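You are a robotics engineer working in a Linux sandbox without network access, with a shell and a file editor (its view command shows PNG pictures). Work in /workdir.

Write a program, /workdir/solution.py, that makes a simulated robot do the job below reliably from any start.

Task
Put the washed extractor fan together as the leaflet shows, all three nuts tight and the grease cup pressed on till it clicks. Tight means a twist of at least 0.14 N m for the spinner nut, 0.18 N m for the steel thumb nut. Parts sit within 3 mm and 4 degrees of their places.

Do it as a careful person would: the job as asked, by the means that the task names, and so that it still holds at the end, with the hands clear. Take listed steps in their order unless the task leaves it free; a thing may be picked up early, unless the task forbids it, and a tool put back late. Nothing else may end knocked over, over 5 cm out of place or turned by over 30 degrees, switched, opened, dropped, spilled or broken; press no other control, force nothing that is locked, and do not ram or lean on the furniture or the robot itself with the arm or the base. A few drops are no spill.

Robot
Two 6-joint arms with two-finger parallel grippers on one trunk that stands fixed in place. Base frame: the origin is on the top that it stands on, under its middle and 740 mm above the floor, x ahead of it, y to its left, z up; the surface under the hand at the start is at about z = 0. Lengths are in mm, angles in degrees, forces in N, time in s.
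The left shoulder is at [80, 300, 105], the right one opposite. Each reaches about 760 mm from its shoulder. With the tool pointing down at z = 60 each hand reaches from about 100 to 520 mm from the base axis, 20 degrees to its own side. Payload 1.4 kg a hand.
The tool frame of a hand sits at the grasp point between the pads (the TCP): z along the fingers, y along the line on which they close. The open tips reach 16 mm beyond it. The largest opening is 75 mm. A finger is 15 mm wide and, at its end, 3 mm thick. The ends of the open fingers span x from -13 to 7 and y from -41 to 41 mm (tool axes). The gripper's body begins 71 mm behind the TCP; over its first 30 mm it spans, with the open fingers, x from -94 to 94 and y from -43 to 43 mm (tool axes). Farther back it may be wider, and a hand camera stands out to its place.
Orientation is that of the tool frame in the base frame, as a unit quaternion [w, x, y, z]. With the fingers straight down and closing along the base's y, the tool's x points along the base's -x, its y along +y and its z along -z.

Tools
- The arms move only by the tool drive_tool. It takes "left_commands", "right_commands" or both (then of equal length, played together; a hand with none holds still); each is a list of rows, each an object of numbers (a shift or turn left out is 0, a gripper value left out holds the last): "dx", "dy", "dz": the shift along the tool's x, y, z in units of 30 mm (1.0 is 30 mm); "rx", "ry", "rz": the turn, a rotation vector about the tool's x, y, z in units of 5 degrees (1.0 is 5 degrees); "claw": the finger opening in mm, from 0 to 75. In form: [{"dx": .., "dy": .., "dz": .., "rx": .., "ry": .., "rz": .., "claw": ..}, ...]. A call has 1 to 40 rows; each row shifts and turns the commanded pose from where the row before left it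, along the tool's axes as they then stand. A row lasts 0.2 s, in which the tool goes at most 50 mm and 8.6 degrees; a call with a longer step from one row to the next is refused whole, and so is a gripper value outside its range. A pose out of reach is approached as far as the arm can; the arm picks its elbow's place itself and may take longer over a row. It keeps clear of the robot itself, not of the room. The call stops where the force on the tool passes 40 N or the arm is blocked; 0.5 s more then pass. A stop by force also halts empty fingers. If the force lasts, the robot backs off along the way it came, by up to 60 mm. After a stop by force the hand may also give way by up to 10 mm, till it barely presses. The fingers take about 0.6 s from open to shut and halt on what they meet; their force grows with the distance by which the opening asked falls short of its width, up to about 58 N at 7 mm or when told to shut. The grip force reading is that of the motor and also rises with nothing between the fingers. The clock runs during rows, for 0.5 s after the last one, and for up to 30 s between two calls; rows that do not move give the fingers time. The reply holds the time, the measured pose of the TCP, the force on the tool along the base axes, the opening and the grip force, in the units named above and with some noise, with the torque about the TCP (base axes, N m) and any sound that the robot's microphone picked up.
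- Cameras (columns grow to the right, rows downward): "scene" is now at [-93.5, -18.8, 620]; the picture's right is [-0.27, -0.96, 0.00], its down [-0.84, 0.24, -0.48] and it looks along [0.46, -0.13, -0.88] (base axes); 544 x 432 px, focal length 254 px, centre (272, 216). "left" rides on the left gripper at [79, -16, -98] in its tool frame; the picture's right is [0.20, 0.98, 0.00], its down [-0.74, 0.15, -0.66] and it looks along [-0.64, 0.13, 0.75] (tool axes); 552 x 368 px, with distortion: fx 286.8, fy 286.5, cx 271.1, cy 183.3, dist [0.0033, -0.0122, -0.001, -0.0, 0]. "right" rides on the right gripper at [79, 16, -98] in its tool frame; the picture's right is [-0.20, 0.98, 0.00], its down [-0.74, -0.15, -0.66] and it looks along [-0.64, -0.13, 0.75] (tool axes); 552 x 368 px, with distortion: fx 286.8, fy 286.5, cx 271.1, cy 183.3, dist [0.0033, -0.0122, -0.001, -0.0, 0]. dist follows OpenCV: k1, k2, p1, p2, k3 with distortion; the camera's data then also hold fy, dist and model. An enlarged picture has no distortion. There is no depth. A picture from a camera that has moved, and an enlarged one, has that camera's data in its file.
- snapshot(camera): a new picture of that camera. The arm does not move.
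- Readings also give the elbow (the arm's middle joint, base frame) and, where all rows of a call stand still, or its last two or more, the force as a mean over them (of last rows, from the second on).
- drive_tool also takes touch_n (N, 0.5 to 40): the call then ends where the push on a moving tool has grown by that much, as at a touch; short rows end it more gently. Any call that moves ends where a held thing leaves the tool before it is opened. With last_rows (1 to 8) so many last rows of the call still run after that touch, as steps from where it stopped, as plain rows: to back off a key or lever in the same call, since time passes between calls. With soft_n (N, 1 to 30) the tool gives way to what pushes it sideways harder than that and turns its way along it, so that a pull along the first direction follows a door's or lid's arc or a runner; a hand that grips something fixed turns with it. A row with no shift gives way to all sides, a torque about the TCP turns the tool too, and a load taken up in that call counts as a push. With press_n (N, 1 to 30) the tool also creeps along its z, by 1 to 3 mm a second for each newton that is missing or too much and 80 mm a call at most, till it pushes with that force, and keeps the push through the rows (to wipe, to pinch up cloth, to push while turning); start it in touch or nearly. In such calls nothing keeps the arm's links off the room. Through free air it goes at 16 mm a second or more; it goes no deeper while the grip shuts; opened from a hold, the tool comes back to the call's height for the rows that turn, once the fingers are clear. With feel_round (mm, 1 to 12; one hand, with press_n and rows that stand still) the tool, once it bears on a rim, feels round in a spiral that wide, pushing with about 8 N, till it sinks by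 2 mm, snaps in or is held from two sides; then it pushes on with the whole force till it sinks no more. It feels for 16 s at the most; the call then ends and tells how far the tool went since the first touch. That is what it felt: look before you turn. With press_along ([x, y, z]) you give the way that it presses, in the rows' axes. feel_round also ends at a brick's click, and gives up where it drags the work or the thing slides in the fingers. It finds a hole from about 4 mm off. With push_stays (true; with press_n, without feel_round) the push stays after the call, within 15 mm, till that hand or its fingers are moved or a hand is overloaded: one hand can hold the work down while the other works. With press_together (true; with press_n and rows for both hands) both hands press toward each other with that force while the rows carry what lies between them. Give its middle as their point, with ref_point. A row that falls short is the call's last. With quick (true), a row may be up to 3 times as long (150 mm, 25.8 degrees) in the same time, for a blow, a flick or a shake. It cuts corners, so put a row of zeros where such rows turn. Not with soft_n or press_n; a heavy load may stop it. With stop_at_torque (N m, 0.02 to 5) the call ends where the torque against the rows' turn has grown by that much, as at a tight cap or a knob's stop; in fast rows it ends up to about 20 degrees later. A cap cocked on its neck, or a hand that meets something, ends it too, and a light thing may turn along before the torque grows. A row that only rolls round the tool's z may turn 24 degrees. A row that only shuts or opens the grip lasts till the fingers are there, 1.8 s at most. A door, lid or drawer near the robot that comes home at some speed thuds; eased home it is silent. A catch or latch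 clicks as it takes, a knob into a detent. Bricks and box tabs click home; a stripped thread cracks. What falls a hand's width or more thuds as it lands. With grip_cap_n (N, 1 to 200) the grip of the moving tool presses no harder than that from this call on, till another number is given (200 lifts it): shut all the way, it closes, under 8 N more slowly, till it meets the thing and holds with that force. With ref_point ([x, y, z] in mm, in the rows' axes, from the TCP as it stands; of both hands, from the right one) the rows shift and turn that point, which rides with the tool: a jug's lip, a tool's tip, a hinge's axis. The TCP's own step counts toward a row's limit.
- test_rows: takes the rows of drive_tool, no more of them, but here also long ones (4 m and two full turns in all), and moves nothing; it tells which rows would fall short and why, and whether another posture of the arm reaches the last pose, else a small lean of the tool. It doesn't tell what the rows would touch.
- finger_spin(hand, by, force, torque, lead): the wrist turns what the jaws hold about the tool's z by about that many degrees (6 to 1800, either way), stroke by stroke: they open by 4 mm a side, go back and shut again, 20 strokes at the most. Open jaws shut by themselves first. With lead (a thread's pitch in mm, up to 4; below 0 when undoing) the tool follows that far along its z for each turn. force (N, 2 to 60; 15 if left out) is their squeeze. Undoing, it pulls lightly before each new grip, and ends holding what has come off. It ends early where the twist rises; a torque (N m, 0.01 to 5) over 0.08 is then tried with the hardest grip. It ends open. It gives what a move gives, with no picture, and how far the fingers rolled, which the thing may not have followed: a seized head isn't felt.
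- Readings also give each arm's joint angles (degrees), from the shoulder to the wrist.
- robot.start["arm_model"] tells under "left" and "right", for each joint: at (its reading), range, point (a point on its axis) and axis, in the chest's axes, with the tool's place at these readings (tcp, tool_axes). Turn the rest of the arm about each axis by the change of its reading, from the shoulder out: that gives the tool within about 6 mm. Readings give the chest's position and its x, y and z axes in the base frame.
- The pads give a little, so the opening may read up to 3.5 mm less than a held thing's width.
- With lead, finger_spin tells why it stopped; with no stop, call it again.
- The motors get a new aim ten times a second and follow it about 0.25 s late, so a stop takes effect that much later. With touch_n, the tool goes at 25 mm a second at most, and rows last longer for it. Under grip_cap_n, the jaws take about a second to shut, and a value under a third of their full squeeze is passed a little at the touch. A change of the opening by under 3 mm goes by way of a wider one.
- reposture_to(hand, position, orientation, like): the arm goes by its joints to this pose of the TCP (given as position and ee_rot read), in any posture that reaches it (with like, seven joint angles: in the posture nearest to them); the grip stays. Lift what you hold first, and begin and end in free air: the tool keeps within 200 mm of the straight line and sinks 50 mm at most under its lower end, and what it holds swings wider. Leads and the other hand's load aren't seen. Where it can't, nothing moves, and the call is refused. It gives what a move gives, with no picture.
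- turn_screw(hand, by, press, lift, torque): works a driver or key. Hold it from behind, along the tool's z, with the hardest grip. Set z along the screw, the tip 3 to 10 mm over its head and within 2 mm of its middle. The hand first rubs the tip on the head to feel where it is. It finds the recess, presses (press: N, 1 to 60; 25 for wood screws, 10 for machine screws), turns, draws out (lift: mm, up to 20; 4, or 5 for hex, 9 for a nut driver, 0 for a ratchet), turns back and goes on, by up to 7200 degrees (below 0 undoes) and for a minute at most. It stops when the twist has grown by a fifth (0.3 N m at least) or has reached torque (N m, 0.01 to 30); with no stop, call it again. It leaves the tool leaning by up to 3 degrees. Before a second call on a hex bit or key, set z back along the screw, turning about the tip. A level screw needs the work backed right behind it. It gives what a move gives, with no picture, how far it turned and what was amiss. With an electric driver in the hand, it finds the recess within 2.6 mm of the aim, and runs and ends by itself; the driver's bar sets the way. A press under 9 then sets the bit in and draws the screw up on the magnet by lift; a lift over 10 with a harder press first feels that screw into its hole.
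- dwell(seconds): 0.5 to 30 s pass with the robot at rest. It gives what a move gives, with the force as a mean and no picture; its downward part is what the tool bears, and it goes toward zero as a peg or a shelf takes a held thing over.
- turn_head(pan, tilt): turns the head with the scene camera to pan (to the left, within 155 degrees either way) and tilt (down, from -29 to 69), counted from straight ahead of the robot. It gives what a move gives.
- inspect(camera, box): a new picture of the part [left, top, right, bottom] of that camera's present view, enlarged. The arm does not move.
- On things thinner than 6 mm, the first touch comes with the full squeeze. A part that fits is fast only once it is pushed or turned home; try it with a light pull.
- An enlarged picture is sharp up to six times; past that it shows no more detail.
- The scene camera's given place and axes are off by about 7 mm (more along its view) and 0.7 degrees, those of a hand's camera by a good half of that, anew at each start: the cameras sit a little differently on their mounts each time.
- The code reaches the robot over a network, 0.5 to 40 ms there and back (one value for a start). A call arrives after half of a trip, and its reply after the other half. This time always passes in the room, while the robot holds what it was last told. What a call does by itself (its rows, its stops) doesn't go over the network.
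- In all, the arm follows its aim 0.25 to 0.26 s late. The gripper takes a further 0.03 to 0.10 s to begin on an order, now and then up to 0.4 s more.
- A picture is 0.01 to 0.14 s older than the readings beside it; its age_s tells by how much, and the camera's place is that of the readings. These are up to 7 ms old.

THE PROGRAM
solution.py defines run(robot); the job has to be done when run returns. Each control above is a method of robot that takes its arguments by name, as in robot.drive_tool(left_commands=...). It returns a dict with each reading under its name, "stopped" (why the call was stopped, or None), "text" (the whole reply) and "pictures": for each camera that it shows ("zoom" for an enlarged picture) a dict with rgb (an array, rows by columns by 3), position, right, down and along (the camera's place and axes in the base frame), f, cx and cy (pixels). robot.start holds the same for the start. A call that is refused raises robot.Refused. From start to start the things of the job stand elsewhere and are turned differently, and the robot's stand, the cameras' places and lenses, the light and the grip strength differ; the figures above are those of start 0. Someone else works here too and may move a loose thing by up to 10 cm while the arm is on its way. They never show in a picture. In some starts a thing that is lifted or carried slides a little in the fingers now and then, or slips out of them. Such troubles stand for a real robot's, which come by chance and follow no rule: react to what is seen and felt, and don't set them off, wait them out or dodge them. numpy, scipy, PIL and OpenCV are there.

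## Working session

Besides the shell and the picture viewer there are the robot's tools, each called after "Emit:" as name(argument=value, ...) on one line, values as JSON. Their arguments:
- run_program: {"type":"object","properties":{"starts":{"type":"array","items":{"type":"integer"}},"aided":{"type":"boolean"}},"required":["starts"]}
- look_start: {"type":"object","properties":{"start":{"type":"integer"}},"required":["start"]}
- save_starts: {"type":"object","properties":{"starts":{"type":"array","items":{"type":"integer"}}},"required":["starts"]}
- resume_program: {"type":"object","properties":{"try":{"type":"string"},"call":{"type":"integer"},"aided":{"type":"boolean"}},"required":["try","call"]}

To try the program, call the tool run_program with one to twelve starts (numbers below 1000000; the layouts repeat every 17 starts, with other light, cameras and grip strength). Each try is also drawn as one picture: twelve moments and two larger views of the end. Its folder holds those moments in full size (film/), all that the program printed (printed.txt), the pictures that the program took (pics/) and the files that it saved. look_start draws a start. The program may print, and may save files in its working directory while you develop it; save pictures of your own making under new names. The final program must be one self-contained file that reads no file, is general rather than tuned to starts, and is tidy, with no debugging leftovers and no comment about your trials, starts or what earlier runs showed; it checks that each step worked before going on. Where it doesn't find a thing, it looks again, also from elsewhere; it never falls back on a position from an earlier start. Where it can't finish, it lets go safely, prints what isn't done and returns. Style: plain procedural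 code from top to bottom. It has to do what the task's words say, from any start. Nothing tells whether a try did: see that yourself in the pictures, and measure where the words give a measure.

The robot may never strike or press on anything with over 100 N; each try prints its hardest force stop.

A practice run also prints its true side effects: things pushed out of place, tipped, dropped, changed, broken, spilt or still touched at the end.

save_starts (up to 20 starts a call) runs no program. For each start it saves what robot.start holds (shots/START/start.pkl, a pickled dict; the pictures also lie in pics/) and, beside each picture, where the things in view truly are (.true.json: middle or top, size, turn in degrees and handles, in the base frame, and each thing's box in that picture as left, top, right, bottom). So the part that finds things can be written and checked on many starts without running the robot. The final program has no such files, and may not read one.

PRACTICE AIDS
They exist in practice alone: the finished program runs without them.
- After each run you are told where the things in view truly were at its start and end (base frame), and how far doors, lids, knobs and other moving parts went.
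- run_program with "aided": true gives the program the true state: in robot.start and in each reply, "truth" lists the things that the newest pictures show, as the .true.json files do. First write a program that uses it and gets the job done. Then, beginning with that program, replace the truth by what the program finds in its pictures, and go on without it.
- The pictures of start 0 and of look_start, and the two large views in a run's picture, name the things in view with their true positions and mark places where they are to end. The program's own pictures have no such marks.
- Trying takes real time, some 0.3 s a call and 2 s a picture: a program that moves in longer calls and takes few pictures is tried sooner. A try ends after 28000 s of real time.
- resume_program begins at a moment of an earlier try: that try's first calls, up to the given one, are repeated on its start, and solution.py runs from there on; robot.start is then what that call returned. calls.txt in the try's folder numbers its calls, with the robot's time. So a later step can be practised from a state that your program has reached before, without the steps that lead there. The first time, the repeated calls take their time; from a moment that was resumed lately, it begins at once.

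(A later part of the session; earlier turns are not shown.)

View /tmp/a.png

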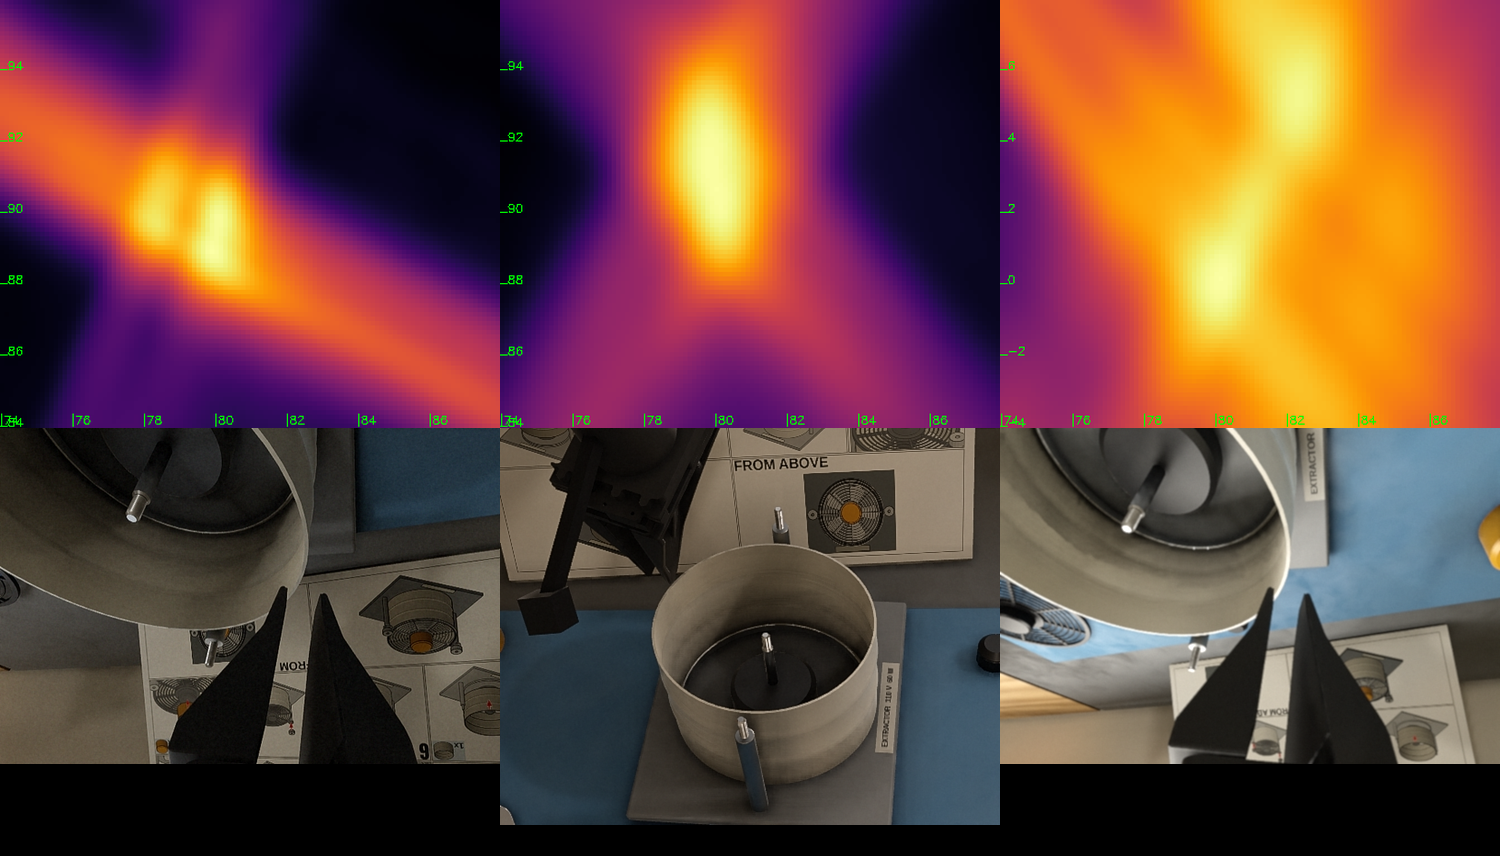

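```bash
cd /workdir; ls; wc -l src/*
```

```text
__pycache__
dev
pics
runs
shots
solution.py
src
start0
tools
  167 src/10_geom.py
  123 src/20_models.py
  229 src/30_vision.py
  264 src/40_motion.py
   97 src/50_calib.py
   63 src/55_rest.py
   31 src/60_survey.py
  200 src/70_handle.py
  213 src/80_fit.py
    6 src/build.sh
   57 src/dbg.py
   38 src/x_common.py
   17 src/x_survey.py
    4 src/x_t1.py
   18 src/x_t2.py
   29 src/x_t3.py
   20 src/x_t4.py
 1576 total
```

```bash
cd /workdir; cat src/10_geom.py src/20_models.py
```

```text
"""Puts the extractor fan together: spacer, wheel, spinner nut, cowl, guard, thumb nuts, grease cup.

Every part is found by fitting its outline to the edges in pictures. The arms' readings are
corrected by a calibration made at the start against the motor plate. Poses are 4 x 4 matrices,
lengths are in mm and angles in degrees.
"""
import itertools

import cv2
import numpy as np
from scipy.spatial.transform import Rotation

S = {}  # all that is known of the robot and the things, filled by run()

SIDE = {'left': 1.0, 'right': -1.0}
OTHER = {'left': 'right', 'right': 'left'}
UP = np.array([0.0, 0.0, 1.0])
DOWN = np.diag([-1.0, 1.0, -1.0])
TCP_FROM_WRIST = np.array([44.0, 0.0, 166.3])
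UPPER_ARM, FOREARM = 264.0, np.array([-60.0, 0.0, 245.0])


# ---------------------------------------------------------------- geometry

def norm(v):
    return np.linalg.norm(v, axis=-1)


def unit(v):
    return np.asarray(v, float) / (norm(v)[..., None] + 1e-12)


def wrap(angle, period=360.0):
    return (angle + period / 2) % period - period / 2


def heading(v):
    return float(np.degrees(np.arctan2(v[1], v[0])))


def rot(vector):
    return cv2.Rodrigues(np.radians(np.asarray(vector, float)))[0]


def rx(angle):
    return rot([angle, 0, 0])


def ry(angle):
    return rot([0, angle, 0])


def rz(angle):
    return rot([0, 0, angle])


def turn_of(T):
    return np.degrees(Rotation.from_matrix(T[:3, :3]).as_rotvec())


def swing(a, b):
    """The shortest rotation that takes direction a to direction b."""
    axis = np.cross(unit(a), unit(b))
    if norm(axis) < 1e-9:
        axis = np.cross(a, [0.6, 0.8, 0.0]) * 1e-9
    return rot(unit(axis * 1e9) * np.degrees(np.arctan2(norm(axis), unit(a) @ unit(b))))


def tilt_of(T, up=UP):
    return float(np.degrees(np.arccos(np.clip(T[:3, 2] @ up, -1, 1))))


def pose(R=np.eye(3), p=(0, 0, 0)):
    T = np.eye(4)
    T[:3, :3], T[:3, 3] = R, p
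    return T


def shift(x=0.0, y=0.0, z=0.0):
    return pose(p=(x, y, z))


def step(x):
    """The pose of a small shift x[:3] and turn x[3:]."""
    return pose(rot(x[3:6]), x[:3])


def inv(T):
    return pose(T[:3, :3].T, -T[:3, :3].T @ T[:3, 3])


def apply(T, points):
    return np.asarray(points, float) @ T[:3, :3].T + T[:3, 3]


def blend(A, B, t):
    return pose(A[:3, :3] @ rot(t * turn_of(inv(A) @ B)), A[:3, 3] + t * (B[:3, 3] - A[:3, 3]))


def ring(radius, z, count, x=0.0, y=0.0):
    a = np.linspace(0, 2 * np.pi, count, endpoint=False)
    return np.stack([x + radius * np.cos(a), y + radius * np.sin(a), np.full(count, float(z))], 1)


# ---------------------------------------------------------------- the arms' kinematics
# Joints q: swivel, shoulder, elbow, wrist pitch, wrist side lean, roll.

def arm_base(hand):
    return np.array([60.0, 300.0 * SIDE[hand], 0.0])


def links(hand, q):
    shoulder = pose(rz(q[0]), arm_base(hand)) @ pose(ry(q[1]), [20, 0, 105])
    elbow = shoulder @ pose(ry(q[2]), [0, 0, UPPER_ARM])
    wrist = elbow @ pose(ry(q[3] - 180), FOREARM)
    flange = wrist @ pose(rx(q[4]) @ rz(q[5]) @ DOWN, [0, 0, -74])
    return shoulder, elbow, wrist, flange, flange @ pose(p=TCP_FROM_WRIST)


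def forward(hand, q):
    return links(hand, q)[-1]


def inverse(hand, T):
    """Joints for a tool pose as the motors read it; out of reach, the elbow comes out straight."""
    flange = T[:3, 3] - T[:3, :3] @ TCP_FROM_WRIST - arm_base(hand)
    swivel = heading(flange)
    M = rz(-swivel) @ T[:3, :3] @ DOWN
    pitch = np.arctan2(M[0, 2], M[2, 2])
    out = norm(flange[:2]) + 74 * np.sin(pitch) - 20
    high = flange[2] + 74 * np.cos(pitch) - 105
    fore = norm(FOREARM)
    bend = np.arccos(np.clip((out ** 2 + high ** 2 - UPPER_ARM ** 2 - fore ** 2) / (2 * UPPER_ARM * fore), -1, 1))
    shoulder = np.arctan2(out, high) - np.arctan2(fore * np.sin(bend), UPPER_ARM + fore * np.cos(bend))
    elbow = bend - np.arctan2(FOREARM[0], FOREARM[2])
    rest = [shoulder, elbow, pitch + np.pi - shoulder - elbow,
            np.arcsin(np.clip(-M[1, 2], -1, 1)), np.arctan2(M[1, 0], M[1, 1])]
    return np.array([swivel, *np.degrees(rest)])


def leeway(q):
    """How far the joints are from the nearest end of their ranges."""
    return min(140 - abs(q[0]), q[1] + 88, 118 - q[1], 175 - q[2], (q[2] - 28) / 2,
               88 - abs(q[3]), 88 - abs(q[4]), 118 - abs(q[5]))


def true_tool(hand, q, errors=None):
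    """Where the tool truly is. errors: six joint offsets, the arm's footing, the tool's seat."""
    e = S['errors'][hand] if errors is None else errors
    base = pose(p=arm_base(hand))
    return base @ step(e[6:12]) @ inv(base) @ forward(hand, q + e[:6]) @ step(e[12:18])


def joints_for(hand, T):
    """The joint readings at which the tool truly has pose T."""
    e, base = S['errors'][hand], pose(p=arm_base(hand))
    return inverse(hand, base @ inv(step(e[6:12])) @ inv(base) @ T @ inv(step(e[12:18]))) - e[:6]


def joints_now(hand):
    return S['q'][hand] + [S['play'][hand], 0, 0, 0, 0, 0]


def tool_now(hand):
    return true_tool(hand, joints_now(hand))


# ---------------------------------------------------------------- the shapes of things
# circles: (x, y, radius, z); walls: (x, y, radius, foot, top); lines: pairs of points;
# solids, which hide what is behind them: (x, y, inner radius, radius, foot, top).

def rectangle(x0, y0, x1, y1, z):
    corners = [(x0, y0, z), (x1, y0, z), (x1, y1, z), (x0, y1, z)]
    return [(corners[i - 1], corners[i]) for i in range(4)]


def repeated(lines, count):
    return [tuple(np.array(line) @ rz(360 * k / count).T) for k in range(count) for line in lines]


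BOARD_TOP, STUD_X = 8.0, 99.0
BLADE = np.array([(24, -11.4, 0), (58, -21, 0), (63, -19.6, 0), (70.5, -7, 0), (68.7, 8.5, 0),
                  (64, 20.3, 0), (59, 20.7, 0), (24, 11.3, 0)]) @ rx(22.7).T + [0, 0, 11]
POSTS = (STUD_X, -STUD_X)
SHAPES = {
    'board': dict(radius=478, height=8, lines=rectangle(-160, -450, 160, 450, 7.5)),
    'plate': dict(
        radius=152, height=120,
        circles=[(0, 0, 77.2, 15.2), (0, 0, 33.7, 12.2), (0, 0, 33.7, 31.6), (0, 0, 30, 36),
                 (0, 0, 3.75, 75.4), (0, 0, 2, 90)]
        + [(x, 0, r, z) for x in POSTS for r, z in ((6.35, 12.2), (6.35, 101.5), (2, 120))],
        walls=[(0, 0, 33.7, 12, 31.6), (0, 0, 3.75, 36, 75.4), (0, 0, 2.9, 76, 88.5)]
        + [(x, 0, r, a, b) for x in POSTS for r, a, b in ((6.35, 12, 101.5), (2.9, 102, 118.5))],
        lines=rectangle(-115, -100, 115, 100, 9.7) + rectangle(-45.1, -97.8, 45.1, -83.1, 12.2),
        solids=[(0, 0, -9, 33.7, 12.2, 31.6), (0, 0, -9, 30, 12, 36), (0, 0, -9, 3.75, 36, 75.4), (0, 0, -9, 2.9, 75, 89)]
        + [(x, 0, -9, r, a, b) for x in POSTS for r, a, b in ((6.35, 12.2, 101.5), (2.9, 101, 119))]),
    'spacer': dict(
        radius=12, height=10,
        circles=[(0, 0, 12, 0.3), (0, 0, 12, 9.5), (0, 0, 5.4, 10), (0, 0, 4.4, 8.8)],
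        walls=[(0, 0, 12, 0.5, 9.5)],
        solids=[(0, 0, -9, 12, 0.3, 8.8), (0, 0, 5.4, 12, 0.3, 9.5)]),
    'wheel': dict(
        radius=72, height=32,
        circles=[(0, 0, 20, 29.8), (0, 0, 18, 32), (0, 0, 4.2, 32)],
        walls=[(0, 0, 20, 20, 29.8)],
        lines=repeated([BLADE[i:i + 2] for i in (0, 2, 4, 6)], 5),
        solids=[(0, 0, -9, 20, 0, 29.8), (0, 0, -9, 18, 0, 32)],
        veils=[(x, y, -9, size, 11 - size / 3, 11 + size / 3) for r, size in ((33, 13), (54, 19)) for x, y, _ in ring(r, 0, 5)]),
    'spinner': dict(
        radius=15, height=20,
        circles=[(0, 0, 14.85, 0.6), (0, 0, 14.65, 15.1), (0, 0, 10, 20.2)],
        walls=[(0, 0, 14.85, 0.6, 14)],
        solids=[(0, 0, -9, 14.7, 0.6, 15.1), (0, 0, -9, 10, 0.6, 20.2)]),
    'cowl': dict(
        radius=82.5, height=90,
        circles=[(0, 0, 80, 0), (0, 0, 80, 90)],
        walls=[(0, 0, 80.8, 2, 88)],
        solids=[(0, 0, 80, 80, 0, 90)]),
    'guard': dict(
        radius=110, height=20,
        circles=[(0, 0, 85, 4.3), (0, 0, 85, 0), (0, 0, 79, 4.3), (0, 0, 20.3, 20.2), (0, 0, 29.9, 5)]
        + [(x, 0, r, z) for x in POSTS for r, z in ((11, 5), (11, 0), (4, 5))],
        walls=[(0, 0, 20.4, 5, 19)],
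        lines=repeated([((32, y, 4), (77, y, 4)) for y in (-1.5, 1.5)], 8),
        solids=[(0, 0, -9, 20.3, 0, 20.2), (0, 0, 79, 85, 0, 4.3)] + [(x, 0, 4, 11, 0, 5) for x in POSTS],
        veils=[(0, 0, -9, 85, 0, 4.3)]),
    'thumb': dict(
        radius=13, height=16,
        circles=[(0, 0, 12.7, 5.6), (0, 0, 12.7, 16), (0, 0, 3.25, 16), (0, 0, 7, 0)],
        walls=[(0, 0, 12.7, 5.6, 16)],
        solids=[(0, 0, -9, 12.7, 5.6, 16), (0, 0, -9, 7, 0, 16)]),
    'cup': dict(
        radius=27, height=32,
        circles=[(0, 0, 27, 0.4), (0, 0, 27, 28.9), (0, 0, 24, 32)],
        walls=[(0, 0, 27, 0.4, 28.9)],
        solids=[(0, 0, -9, 27, 0.4, 28.9), (0, 0, -9, 24, 0.4, 32)]),
}
CAMERA_MOUNT = {'left': pose(rot([-34.36, -28.02, 74.77]), [79.5, -16.2, -97.2]),
                'right': pose(rot([-29.48, -36.3, 96.84]), [79.5, 16.2, -97.7])}
FINGER_TIP = np.array([-0.5, 0.0, 16.0])
FINGER_SLICES = [(-7, 6, 3, 16), (-30, 6, 7.5, -11), (-68, 6, 28, -60), (-75, 6, 28, -75)]  # x from, x to, thickness, z


def finger_shape(hand, opening):
    """The fingers' edges that the hand's camera sees."""
    lines = []
    for side in (1, -1):
        edges = [((5.9, 3.6, 12), (5.8, 7.2, -8)), ((6, 8.9, -14), (6, 23.1, -48)), ((7.6, 0.3, 13.7), (7.6, 1.8, 13.7))]
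        if opening / 2 - side * CAMERA_MOUNT[hand][1, 3] > 4:
            edges += [((-8.5, 0, 14), (-42, 1.55, -25)), ((-2.8, 0, 16), (4.2, 0, 16))]
        else:
            edges += [((2.2, 0, 12), (7.4, 2.8, -45))]
        lines += [(np.array(edge) + [-0.1, opening / 2, 0]) * [1, side, 1] for edge in edges]
    return dict(lines=lines)


def finger_blocks(opening):
    """The corners of the convex pieces that make up the two fingers."""
    return [np.array([(x, side * (opening / 2 + y), z) for x0, x1, thick, z in pair for x in (x0, x1) for y in (0, thick)])
            for side in (1, -1) for pair in zip(FINGER_SLICES, FINGER_SLICES[1:])]


def kind(name):
    return name.split()[0]


def shape_of(name):
    return SHAPES[kind(name)]


def cover(name):
    """A shape that only hides what lies behind it."""
    return dict(veils=shape_of(name)['solids'] + shape_of(name).get('veils', []))


def hull(name):
    shape = shape_of(name)
    if name == 'plate':
        return np.array([a for a, _ in shape['lines'][:4]] + [(x, 0, 120) for x in POSTS])
    radius = 85 if name == 'guard' else shape['radius']
    count = 8 if radius < 30 else 24
    ears = [ring(11, 0, 6, x) for x in POSTS] if name == 'guard' else []
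    inner = [ring(r, 0, 16) for r in (20, 45, 65)] if name in ('guard', 'wheel') else []
    return np.vstack([ring(radius, 0, count), ring(radius, shape['height'], count)] + ears + inner)


def middle(name, T):
    return apply(T, [0, 0, shape_of(name)['height'] / 2])
```

```bash
cd /workdir; cat src/30_vision.py src/40_motion.py
```

```text
# ---------------------------------------------------------------- pictures and outline fitting

def pixels(picture, points):
    """Image places of points given in the camera's frame."""
    return points[..., :2] / np.maximum(points[..., 2:], 5.0) * picture['f'] + [picture['cx'], picture['cy']]


def ray(picture, uv):
    uv = (np.asarray(uv, float) - [picture['cx'], picture['cy']]) / picture['f']
    return np.concatenate([uv, np.ones(uv.shape[:-1] + (1,))], -1)


def project(picture, points):
    return pixels(picture, apply(inv(picture['pose']), points))


def at_height(picture, uv, z):
    way, eye = ray(picture, uv) @ picture['pose'][:3, :3].T, picture['pose'][:3, 3]
    return eye + way * ((z - eye[2]) / np.minimum(way[..., 2:], -1e-3))


def sample(image, uv):
    return cv2.remap(image, uv[..., 0].astype(np.float32), uv[..., 1].astype(np.float32), cv2.INTER_LINEAR)


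def camera_now(camera):
    return S['scene'] if camera == 'scene' else tool_now(camera) @ S['mount'][camera]


def robot_blocks(hand, whole):
    """Convex pieces of a hand, and with whole of its arm too, in the room's frame."""
    T = tool_now(hand)
    blocks = [apply(T, block) for block in finger_blocks(S['read'][hand + '_grip_width'])]
    if whole:
        blocks.append(apply(T, list(itertools.product((-94, 10), (-55, 55), (-71, -170)))))
        blocks.append(apply(T, list(itertools.product((10, 100), (-40, 40), (-75, -135)))))
        joints = [arm_base(hand) + [0, 0, 35]] + [L[:3, 3] for L in links(hand, S['q'][hand])[:4]]
        ball = np.vstack([ring(42, 0, 8), ring(30, 30, 6), ring(30, -30, 6)])
        blocks += [np.vstack([a + ball, b + ball]) for a, b in zip(joints, joints[1:])]
    return blocks


def mask_robot(picture, camera):
    mask = np.zeros(picture['rgb'].shape[:2], np.uint8)
    for hand in (SIDE if camera == 'scene' else [camera]):
        for block in robot_blocks(hand, camera == 'scene'):
            points = apply(inv(picture['pose']), block)
            if points[:, 2].max() > 20:
                corners = cv2.convexHull(np.clip(pixels(picture, points), -2e4, 2e4).astype(np.int32))
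                cv2.fillConvexPoly(mask, corners, 1)
    rim = 2 * int(2 + picture['f'] * (0.002 if camera == 'scene' else 0.004)) + 1
    return cv2.dilate(mask, np.ones((rim, rim), np.uint8)) > 0


def add_gradients(picture):
    image = cv2.GaussianBlur(np.sqrt(picture['rgb'].astype(np.float32) + 8), (0, 0), 0.9) * 20
    picture['gx'] = cv2.Scharr(image, cv2.CV_32F, 1, 0) / 32
    picture['gy'] = cv2.Scharr(image, cv2.CV_32F, 0, 1) / 32
    picture['grain'] = max(0.25, float(np.median(abs(picture['gx'][::3, ::3]))))
    return picture


def photo(camera, points, spare=0.0):
    """An enlarged picture round these points of the room, with so many mm to spare."""
    full = S['start']['pictures'][camera]
    size = np.array(full['rgb'].shape[1::-1], float)
    eye = camera_now(camera)
    seen = apply(inv(eye), np.atleast_2d(points))
    uv = pixels(full, seen)
    extra = spare * full['f'] / max(seen[:, 2].mean(), 50)
    low, high = np.clip(uv.min(0) - extra, 0, size), np.clip(uv.max(0) + extra, 0, size)
    box = size * np.clip(((high - low) / size).max(), 1 / 6, 1)
    corner = np.clip((low + high - box) / 2, 0, size - box)
    reply = act('inspect', camera=camera, box=[int(v) for v in (*corner, *(corner + box))])
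    picture = add_gradients(dict(reply['pictures']['zoom'], pose=eye, camera=camera))
    picture['mask'] = mask_robot(picture, camera)
    return picture


def outline(shape, eye, spacing):
    """Points on a shape's edges as seen from eye, their directions, and which edge each is on."""
    points, ways = [], []
    for x, y, radius, z in shape.get('circles', ()):
        circle = ring(1, 0, int(np.clip(2 * np.pi * radius / spacing, 8, 120)))
        points.append(circle * radius + [x, y, z])
        ways.append(circle[:, [1, 0, 2]] * [-1, 1, 0])
    lines = list(shape.get('lines', ()))
    for x, y, radius, foot, top in shape.get('walls', ()):
        far = np.hypot(eye[0] - x, eye[1] - y)
        for side in (1, -1) if far > radius + 1 else ():
            a = np.arctan2(eye[1] - y, eye[0] - x) + side * np.arccos(radius / far)
            lines.append([(x + radius * np.cos(a), y + radius * np.sin(a), z) for z in (foot, top)])
    for a, b in np.array(lines, float):
        count = int(np.clip(norm(b - a) / spacing, 2, 60))
        points.append(a + (b - a) * (np.arange(count)[:, None] + 0.5) / count)
        ways.append(np.tile(unit(b - a), (count, 1)))
    return np.vstack(points), np.vstack(ways), np.repeat(np.arange(len(points)), [len(p) for p in points])


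def hidden(solids, eye, points, grow):
    """Which points lie behind one of these upright tubes or cylinders."""
    if not solids:
        return np.zeros(len(points), bool)
    x, y, inner, outer, foot, top = np.array(solids, float).T[:, :, None]
    vx, vy, vz = (eye - points).T
    vz = np.where(abs(vz) < 1e-6, 1e-6, vz)
    ta, tb = (foot - grow - points[:, 2]) / vz, (top + grow - points[:, 2]) / vz
    t0, t1 = np.clip(np.minimum(ta, tb), 0, 1), np.clip(np.maximum(ta, tb), 0, 1)
    px, py = points[:, 0] - x, points[:, 1] - y
    closest = np.clip(-(px * vx + py * vy) / (vx ** 2 + vy ** 2 + 1e-9), t0, t1)
    near, first, last = (np.hypot(px + t * vx, py + t * vy) for t in (closest, t0, t1))
    return ((t1 > t0) & (near < outer + grow) & (np.maximum(first, last) > inner - grow)).any(0)


def visible(picture, shape, M, others=()):
    """The edge points of a shape at pose M in the camera that are in sight, with image places and normals."""
    eye = inv(M)[:3, 3]
    points, ways, edge = outline(shape, eye, 5 * norm(eye) / picture['f'])
    seen = apply(M, points)
    uv = pixels(picture, seen)
    along = unit(pixels(picture, apply(M, points + 0.1 * ways)) - uv)
    keep = ~hidden(shape.get('solids'), eye, points, -0.15)
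    whole = max(keep.sum(), 1)
    keep &= (seen[:, 2] > 20) & (uv > 4).all(1) & (uv < np.array(picture['mask'].shape[::-1]) - 5).all(1)
    keep[keep] = ~picture['mask'][uv[keep, 1].astype(int), uv[keep, 0].astype(int)]
    for other, N in others:
        keep &= ~hidden(other.get('solids', []) + other.get('veils', []), inv(N)[:3, 3], apply(inv(N), seen), 0.8)
    return points[keep], uv[keep], along[keep, ::-1] * [1, -1], edge[keep], keep.sum() / whole


def edges_near(picture, uv, normals, reach):
    """Offsets along the normals, and strengths, of the picture's edges that run the same way."""
    offsets = np.arange(-reach - 1, reach + 2.0)
    along = normals[:, ::-1] * [-1, 1]
    gx = gy = 0
    for side in (-2, 0, 2):
        places = uv[:, None] + offsets[None, :, None] * normals[:, None] + side * along[:, None]
        gx, gy = gx + sample(picture['gx'], places) / 3, gy + sample(picture['gy'], places) / 3
    across, lengthwise = (np.sqrt(((gx * d[:, None, :1] + gy * d[:, None, 1:]) ** 2).mean(2)) for d in (normals, along))
    a, b, c = across[:, :-2], across[:, 1:-1], across[:, 2:]
    peak = (b > a) & (b >= c) & (b > 0.4 + 1.5 * picture['grain']) & (lengthwise[:, 1:-1] < 0.5 * b)
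    strength = np.where(peak, b * b / (b * b + (1.5 + 3 * picture['grain']) ** 2), 0)
    return offsets[1:-1] + np.where(peak, 0.5 * (a - c) / np.minimum(a - 2 * b + c, -1e-6), 0), strength


def align(layers, sigma, reach, x=None, rounds=7):
    """Fits unknowns x, of prior spread sigma, so that the layers' outlines lie on the pictures' edges.

    A layer is (picture, shape, function from x to the shape's pose in the camera); edges are sought
    from reach mm away. Gives x and for each layer (share of points on an edge, share in sight)."""
    sigma = np.asarray(sigma, float)
    x = np.zeros(len(sigma)) if x is None else np.array(x, float)
    for turn in range(rounds):
        poses = [place(x) for _, _, place in layers]
        terms, marks = [], [(0.0, 0.0)] * len(layers)
        for i, (picture, shape, place) in enumerate(layers):
            if 'circles' not in shape and 'lines' not in shape:
                continue
            others = [(o[1], N) for j, (o, N) in enumerate(zip(layers, poses)) if j != i and o[0] is picture]
            points, uv, normals, edge, share = visible(picture, shape, poses[i], others)
            if len(points) < 8:
                continue
            per_mm = picture['f'] / np.median(apply(poses[i], points)[:, 2])
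            finest = max(0.8, 0.2 * per_mm)
            width = finest * max(1, reach * per_mm / finest) ** max(0, 1 - turn / max(rounds - 2, 1))
            J = np.stack([((pixels(picture, apply(place(x + 0.01 * e), points)) - uv) * normals).sum(1) * 100
                          for e in np.eye(len(x))], 1)
            variance = 3 * width ** 2 + np.bincount(edge)[edge] * (0.1 * per_mm) ** 2
            terms.append((i, share, J, width, variance, *edges_near(picture, uv, normals, int(2.5 * width + 2))))
        change = np.zeros(len(x))
        for _ in range(3):
            A, b = np.diag(1 / sigma ** 2), -x / sigma ** 2
            for i, share, J, width, variance, offsets, strength in terms:
                pull = strength * np.exp(-0.5 * ((offsets - (J @ change)[:, None]) / width) ** 2)
                total = pull.sum(1)
                weight = 1 / (total + 0.2) / variance
                A += J.T @ (J * (weight * total)[:, None])
                b += J.T @ (weight * (pull * offsets).sum(1))
                marks[i] = (float((total > 0.15).mean()), float(share))
            change = np.linalg.solve(A, b)
        x += change
    return x, marks


def edge_field(picture, blur):
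    """Edge directions as doubled angles, so that an outline can be slid over them."""
    if ('field', blur) not in picture:
        gx, gy = picture['gx'], picture['gy']
        xx, yy, xy = (gx * gx).mean(2), (gy * gy).mean(2), (gx * gy).mean(2)
        scale = ~picture['mask'] / (xx + yy + np.float32((1.5 + 4 * picture['grain']) ** 2))
        picture['field', blur] = [cv2.GaussianBlur(part * scale, (0, 0), blur) for part in (xx - yy, 2 * xy)]
    return picture['field', blur]


def slide(picture, shape, M, reach, others=()):
    """How well a shape's outline matches the picture at every shift of up to reach pixels."""
    _, uv, normals, _, _ = visible(picture, shape, M, others)
    size = 2 * reach + 1
    score = np.zeros((size, size), np.float32)
    A, B = edge_field(picture, 1.5)
    for (u, v), (a, b) in zip(np.rint(uv).astype(int) - reach, normals.astype(np.float32)):
        window = np.s_[max(v, 0):v + size, max(u, 0):u + size]
        part = A[window] * (a * a - b * b) + B[window] * (2 * a * b)
        score[max(-v, 0):max(-v, 0) + part.shape[0], max(-u, 0):max(-u, 0) + part.shape[1]] += part
    return score / (len(uv) + 10)


def best_shift(score):
    v, u = np.unravel_index(score.argmax(), score.shape)
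    return np.array([u, v]) - len(score) // 2


def slid(picture, shape, M, reach, others=()):
    """The pose M, in the camera, moved across the view by up to reach mm to where the outline fits best."""
    centre = apply(M, [0, 0, shape.get('height', 0) / 2])
    per_mm = picture['f'] / max(centre[2], 60)
    moved = best_shift(slide(picture, shape, M, int(min(reach * per_mm, 150)) + 1, others))
    return shift(*moved / per_mm) @ M


def seen_at(picture, T):
    return lambda x, M=inv(picture['pose']) @ T: M


def scenery(picture, skip):
    """Layers for the things that may stand in the way of the view."""
    return [(picture, cover(name), seen_at(picture, T)) for name, T in S['at'].items() if name not in (*skip, 'leaflet')]


# ---------------------------------------------------------------- moving the arms

DEAD_BAND = np.array([0.22, 0.54, 0.55, 0.33, 0.42, 0.35])  # by this much friction keeps a joint short of its aim
STIFFNESS = np.array([80.0, 80.0, 80.0, 10.0, 10.0, 10.0])  # N m a radian
SWIVEL_PLAY = 0.14
WEIGHT = {'spacer': 0.05, 'wheel': 1.0, 'spinner': 0.15, 'cowl': 1.0, 'guard': 1.0, 'thumb': 0.35, 'cup': 0.2}  # N
PARKED = {hand: np.array([0.0, -40.0, 95.0, 50.0, 0.0, -100.0 * side]) for hand, side in SIDE.items()}
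READY = np.array([0.0, -25.0, 85.0, 72.0, 0.0, 0.0])


def take_readings(reply):
    S['read'] = reply
    for hand, side in SIDE.items():
        j = reply[hand + '_joint angles']
        q = np.array([-side * j[0], j[1], j[3], j[4], side * (j[5] - 90), side * j[6]])
        tcp = forward(hand, q)[:3, 3]
        J = np.stack([(forward(hand, q + 0.1 * e)[:3, 3] - tcp) * 10 for e in np.eye(6)], 1)
        q = q + J.T @ np.linalg.solve(J @ J.T + 12 * np.eye(3), reply[hand + '_position'] - tcp)
        turned = q[0] - S['q'].get(hand, q)[0]
        S['play'][hand] = float(np.clip(S['play'].get(hand, 0) - turned, -SWIVEL_PLAY, SWIVEL_PLAY))
        S['q'][hand] = q


def act(name, **arguments):
    reply = getattr(S['robot'], name)(**arguments)
    if 'left_position' in reply:
        take_readings(reply)
    dbg_call(name, arguments, reply)  #DBG
    return reply


def opening(hand):
    return S['read'][hand + '_grip_width']


def strain(hand, q, point, force, twist=0.0):
    """How far the aim must lie from the joints q for an upward force at a point of the tool and a twist about the upright."""
    T = forward(hand, q)
    moves = [forward(hand, q + 0.1 * e) @ inv(T) for e in np.eye(6)]
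    work = [force * (apply(M @ T, point) - apply(T, point))[2] / 1000 + twist * M[1, 0] for M in moves]
    return np.degrees(np.array(work) / np.radians(0.1) / STIFFNESS)


def sag(hand, q):
    name = S['held'][hand]
    return strain(hand, q, middle(name, S['grip'][hand]), WEIGHT[kind(name)]) if name else np.zeros(6)


def aim_of(hand):
    """The joints as commanded; at the start and after a call that was cut short they are set anew."""
    if S['aim'][hand] is None:
        q, side = S['q'][hand] + sag(hand, S['q'][hand]), SIDE[hand]
        T, like = forward(hand, q), [-side * q[0], q[1], 0, q[2], q[3], 90 + side * q[4], side * q[5]]
        try:
            act('reposture_to', hand=hand, position=T[:3, 3].tolist(), like=[float(v) for v in like],
                orientation=np.roll(Rotation.from_matrix(T[:3, :3]).as_quat(), 1).tolist())
        except S['robot'].Refused:
            q = S['q'][hand]
        S['aim'][hand] = q
    return S['aim'][hand]


def lead_of(hand):
    """By how much the joints' aim pulls against their friction."""
    return aim_of(hand) - S['q'][hand] - sag(hand, S['q'][hand])


def row_between(A, B):
    D = inv(A) @ B
    return dict(zip(('dx', 'dy', 'dz', 'rx', 'ry', 'rz'), np.r_[D[:3, 3] / 30, turn_of(D) / 5].tolist()))


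def drive(hand, aims, pace=30.0, spin=7.5, claw=None, rest=0, **options):
    """Commands these joints one after another, at most pace mm and spin degrees a row.

    False where it ended on the torque asked for; any other stop is an error."""
    corners = [aim_of(hand)] + list(aims)
    way = corners[:1]
    for a, b in zip(corners, corners[1:]):
        way += list(np.linspace(a, b, int(abs(b - a).max() / 4) + 2)[1:])
    poses = [forward(hand, q) for q in way]
    clock = np.cumsum([0] + [max(norm(B[:3, 3] - A[:3, 3]) / pace, norm(turn_of(inv(A) @ B)) / spin, 1e-6)
                             for A, B in zip(poses, poses[1:])])
    poses = [forward(hand, [np.interp(t, clock, joint) for joint in np.transpose(way)])
             for t in np.linspace(0, clock[-1], int(clock[-1]) + 2)]
    rows = [row_between(A, B) if aims else {} for A, B in zip(poses, poses[1:])] + [{} for _ in range(rest)]
    if claw is not None:
        rows[0]['claw'] = float(np.clip(claw, 0, 75))
    if spin > 8.5:
        options['quick'] = True
    for first in range(0, len(rows), 40):
        S['aim'][hand] = None
        reply = act('drive_tool', **{hand + '_commands': rows[first:first + 40]}, **options)
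        if 'stop_at_torque' in options and 'torque' in (reply['stopped'] or ''):
            return False
        if reply['stopped']:
            raise RuntimeError(reply['stopped'])
        if 'out of reach' in reply['text']:
            raise RuntimeError('the %s arm fell short' % hand)
    S['aim'][hand] = way[-1]
    return True


def follow(hand, way, pace=30.0, push=0.0, **options):
    """Takes the joints along a way, each aimed a little ahead against its friction, pushing down by so many N."""
    aims, lead, last = [], np.clip(lead_of(hand), -DEAD_BAND, DEAD_BAND), S['q'][hand]
    for q in way:
        lead = np.clip(lead + 4 * (q - last), -0.85 * DEAD_BAND, 0.85 * DEAD_BAND)
        aims.append(q + lead + sag(hand, q) + (strain(hand, q, FINGER_TIP, -push) if push else 0))
        last = q
    return drive(hand, aims, pace, **options)


def straight(hand, A, B):
    count = int(max(norm(B[:3, 3] - A[:3, 3]) / 4, norm(turn_of(inv(A) @ B)) / 5)) + 1
    return [joints_for(hand, blend(A, B, (k + 1) / count)) for k in range(count)]


def glide(hand, T, pace=10.0, **options):
    return follow(hand, straight(hand, tool_now(hand), T), pace, **options)


def settle(hand, T, points=FINGER_TIP, within=0.6, tries=8):
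    """Corrects the aim till these points of the tool are where pose T has them."""
    goal = joints_for(hand, T)
    for _ in range(tries):
        now = tool_now(hand)
        miss = (apply(T, points) - apply(now, points)) * [1, 1, 0.5]
        if np.max(norm(miss)) < within and norm(turn_of(inv(now) @ T)) < 0.5 + within:
            return True
        lack, lead = goal - joints_now(hand), lead_of(hand)
        way = np.sign(lack) * (abs(lack) > 0.05)
        slack = way * np.maximum(0.55 * DEAD_BAND - way * lead, 0)
        drive(hand, [aim_of(hand) + np.clip(lead + slack + 0.9 * lack, -3, 3) - lead])
    return False


def set_claw(hand, width, force=200):
    drive(hand, [], claw=width, rest=1, grip_cap_n=force)


def park(hand):
    if not S['parked'][hand]:
        follow(hand, route(hand, READY) + [PARKED[hand]], 40)
        S['parked'][hand] = True


def wake(hand):
    park(OTHER[hand])
    if S['parked'][hand]:
        S['parked'][hand] = False
        follow(hand, [READY], 40, spin=12)


# ---------------------------------------------------------------- keeping clear of things

def grid(xs, ys, zs):
    return np.array(list(itertools.product(xs, ys, zs)), float)


HAND_BODY = np.vstack([grid(np.linspace(-94, 94, 11), np.linspace(-43, 43, 5), (-71,)),
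                       grid((-94, -45, 0, 50, 104), (-48, 0, 48), (-100, -135)), grid((-85, 0), (-40, 40), (-180, -230))])


def finger_points(width):
    slices = np.array(FINGER_SLICES, float)[::-1]
    points = []
    for z in (16, 8, -2, -11, -25, -40, -58):
        x0, x1, thick = (np.interp(z, slices[:, 3], slices[:, i]) for i in range(3))
        points += [(x, side * (width / 2 + y), z) for x in np.linspace(x0, x1, 2 + int((x1 - x0) / 14))
                   for y in (0, thick) for side in (1, -1)]
    return np.array(points)


def tube_gap(points, inner, outer, foot, top, x=0.0, y=0.0):
    radius = np.hypot(points[:, 0] - x, points[:, 1] - y)
    side, over = np.maximum(radius - outer, inner - radius), np.maximum(points[:, 2] - top, foot - points[:, 2])
    return np.hypot(np.maximum(side, 0), np.maximum(over, 0)) + np.minimum(np.maximum(side, over), 0)


def box_gap(points, low, high):
    out = np.maximum(np.array(low) - points, points - np.array(high))
    return norm(np.maximum(out, 0)) + np.minimum(out.max(1), 0)


def gap(points, skip=(), ground=True):
    """The least distance from these points to the things, the robot's feet and the table."""
    gaps = [tube_gap(points, -9, 24, 0, 700), tube_gap(points, -9, 50, 0, 25)]
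    gaps += [tube_gap(points - arm_base(hand), -9, 55, 0, 145) for hand in SIDE]
    if ground:
        gaps += [points[:, 2], box_gap(apply(inv(S['board']), points), (-160, -450, -50), (160, 450, BOARD_TOP))]
    for name, T in S['at'].items():
        if name in skip:
            continue
        local = apply(inv(T), points)
        if name == 'leaflet':
            gaps.append(box_gap(local, (-210, -10, -400), (210, 300, 0)))
            continue
        if name == 'plate' and ground:
            gaps.append(box_gap(local, (-115, -100, 0), (115, 100, 12)))
        if norm(local[:, :2]).min() < shape_of(name)['radius'] + 60:
            gaps += [tube_gap(local, a, b, foot, top, x, y) for x, y, a, b, foot, top in cover(name)['veils']]
    return float(min(g.min() for g in gaps))


def carried_points(hand, width=None):
    points = [HAND_BODY, finger_points(opening(hand) if width is None else width)]
    if S['held'][hand]:
        points.append(apply(S['grip'][hand], hull(S['held'][hand])))
    return np.vstack(points)


def raised(hand, T, rise):
    """The pose T lifted, and leaning outward as far as the wrist needs for it."""
    outward = rz(heading(T[:3, 3] - arm_base(hand)))
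    for lean in range(0, 61, 3):
        lifted = pose(outward @ ry(-lean) @ outward.T @ T[:3, :3], T[:3, 3] + rise * UP)
        if leeway(joints_for(hand, lifted)) > 1.5:
            return lifted
    raise RuntimeError('the %s hand cannot rise here' % hand)


def route(hand, goal):
    """The lowest way of the joints to goal on which the hand and its load keep clear of everything."""
    start, points = S['q'][hand], carried_points(hand)
    room = lambda q: gap(apply(true_tool(hand, q), points))
    ladders = []
    for q in (start, goal):
        ladder = [q]
        for rise in range(20, 281, 20):
            try:
                T = raised(hand, true_tool(hand, q), rise)
            except RuntimeError:
                break
            if T[2, 3] > 380 or room(joints_for(hand, T)) < min(room(q) - 3, 8):
                break
            ladder.append(joints_for(hand, T))
        ladders.append(ladder)
    best = (-1e9, None)
    for i, j in sorted(itertools.product(*(range(0, len(ladder)) for ladder in ladders)), key=sum):
        a, b = ladders[0][i], ladders[1][j]
        if (i > 2 and i % 2) or (j > 2 and j % 2):
            continue
        count = int(max(abs(b - a)[:4].max() / 2, abs(b - a).max() / 5)) + 3
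        least = 1e9
        for t in sorted(np.linspace(0, 1, count), key=lambda t: (t * 7.3) % 1):
            least = min(least, room(a + (b - a) * t))
            if least <= best[0]:
                break
        if least > best[0]:
            best = (least, ladders[0][1:i + 1] + ladders[1][j::-1])
        if least > 16 or (count < 9 and least > min(room(start), room(goal)) - 2):
            return best[1]
    if best[0] < 6:
        raise RuntimeError('no clear way for the %s arm' % hand)
    return best[1]


def travel(hand, goal, claw=None):
    """Takes the arm through free air to the joints goal."""
    wake(hand)
    follow(hand, route(hand, goal), 25.0 if S['held'][hand] else 40.0, claw=claw)
```

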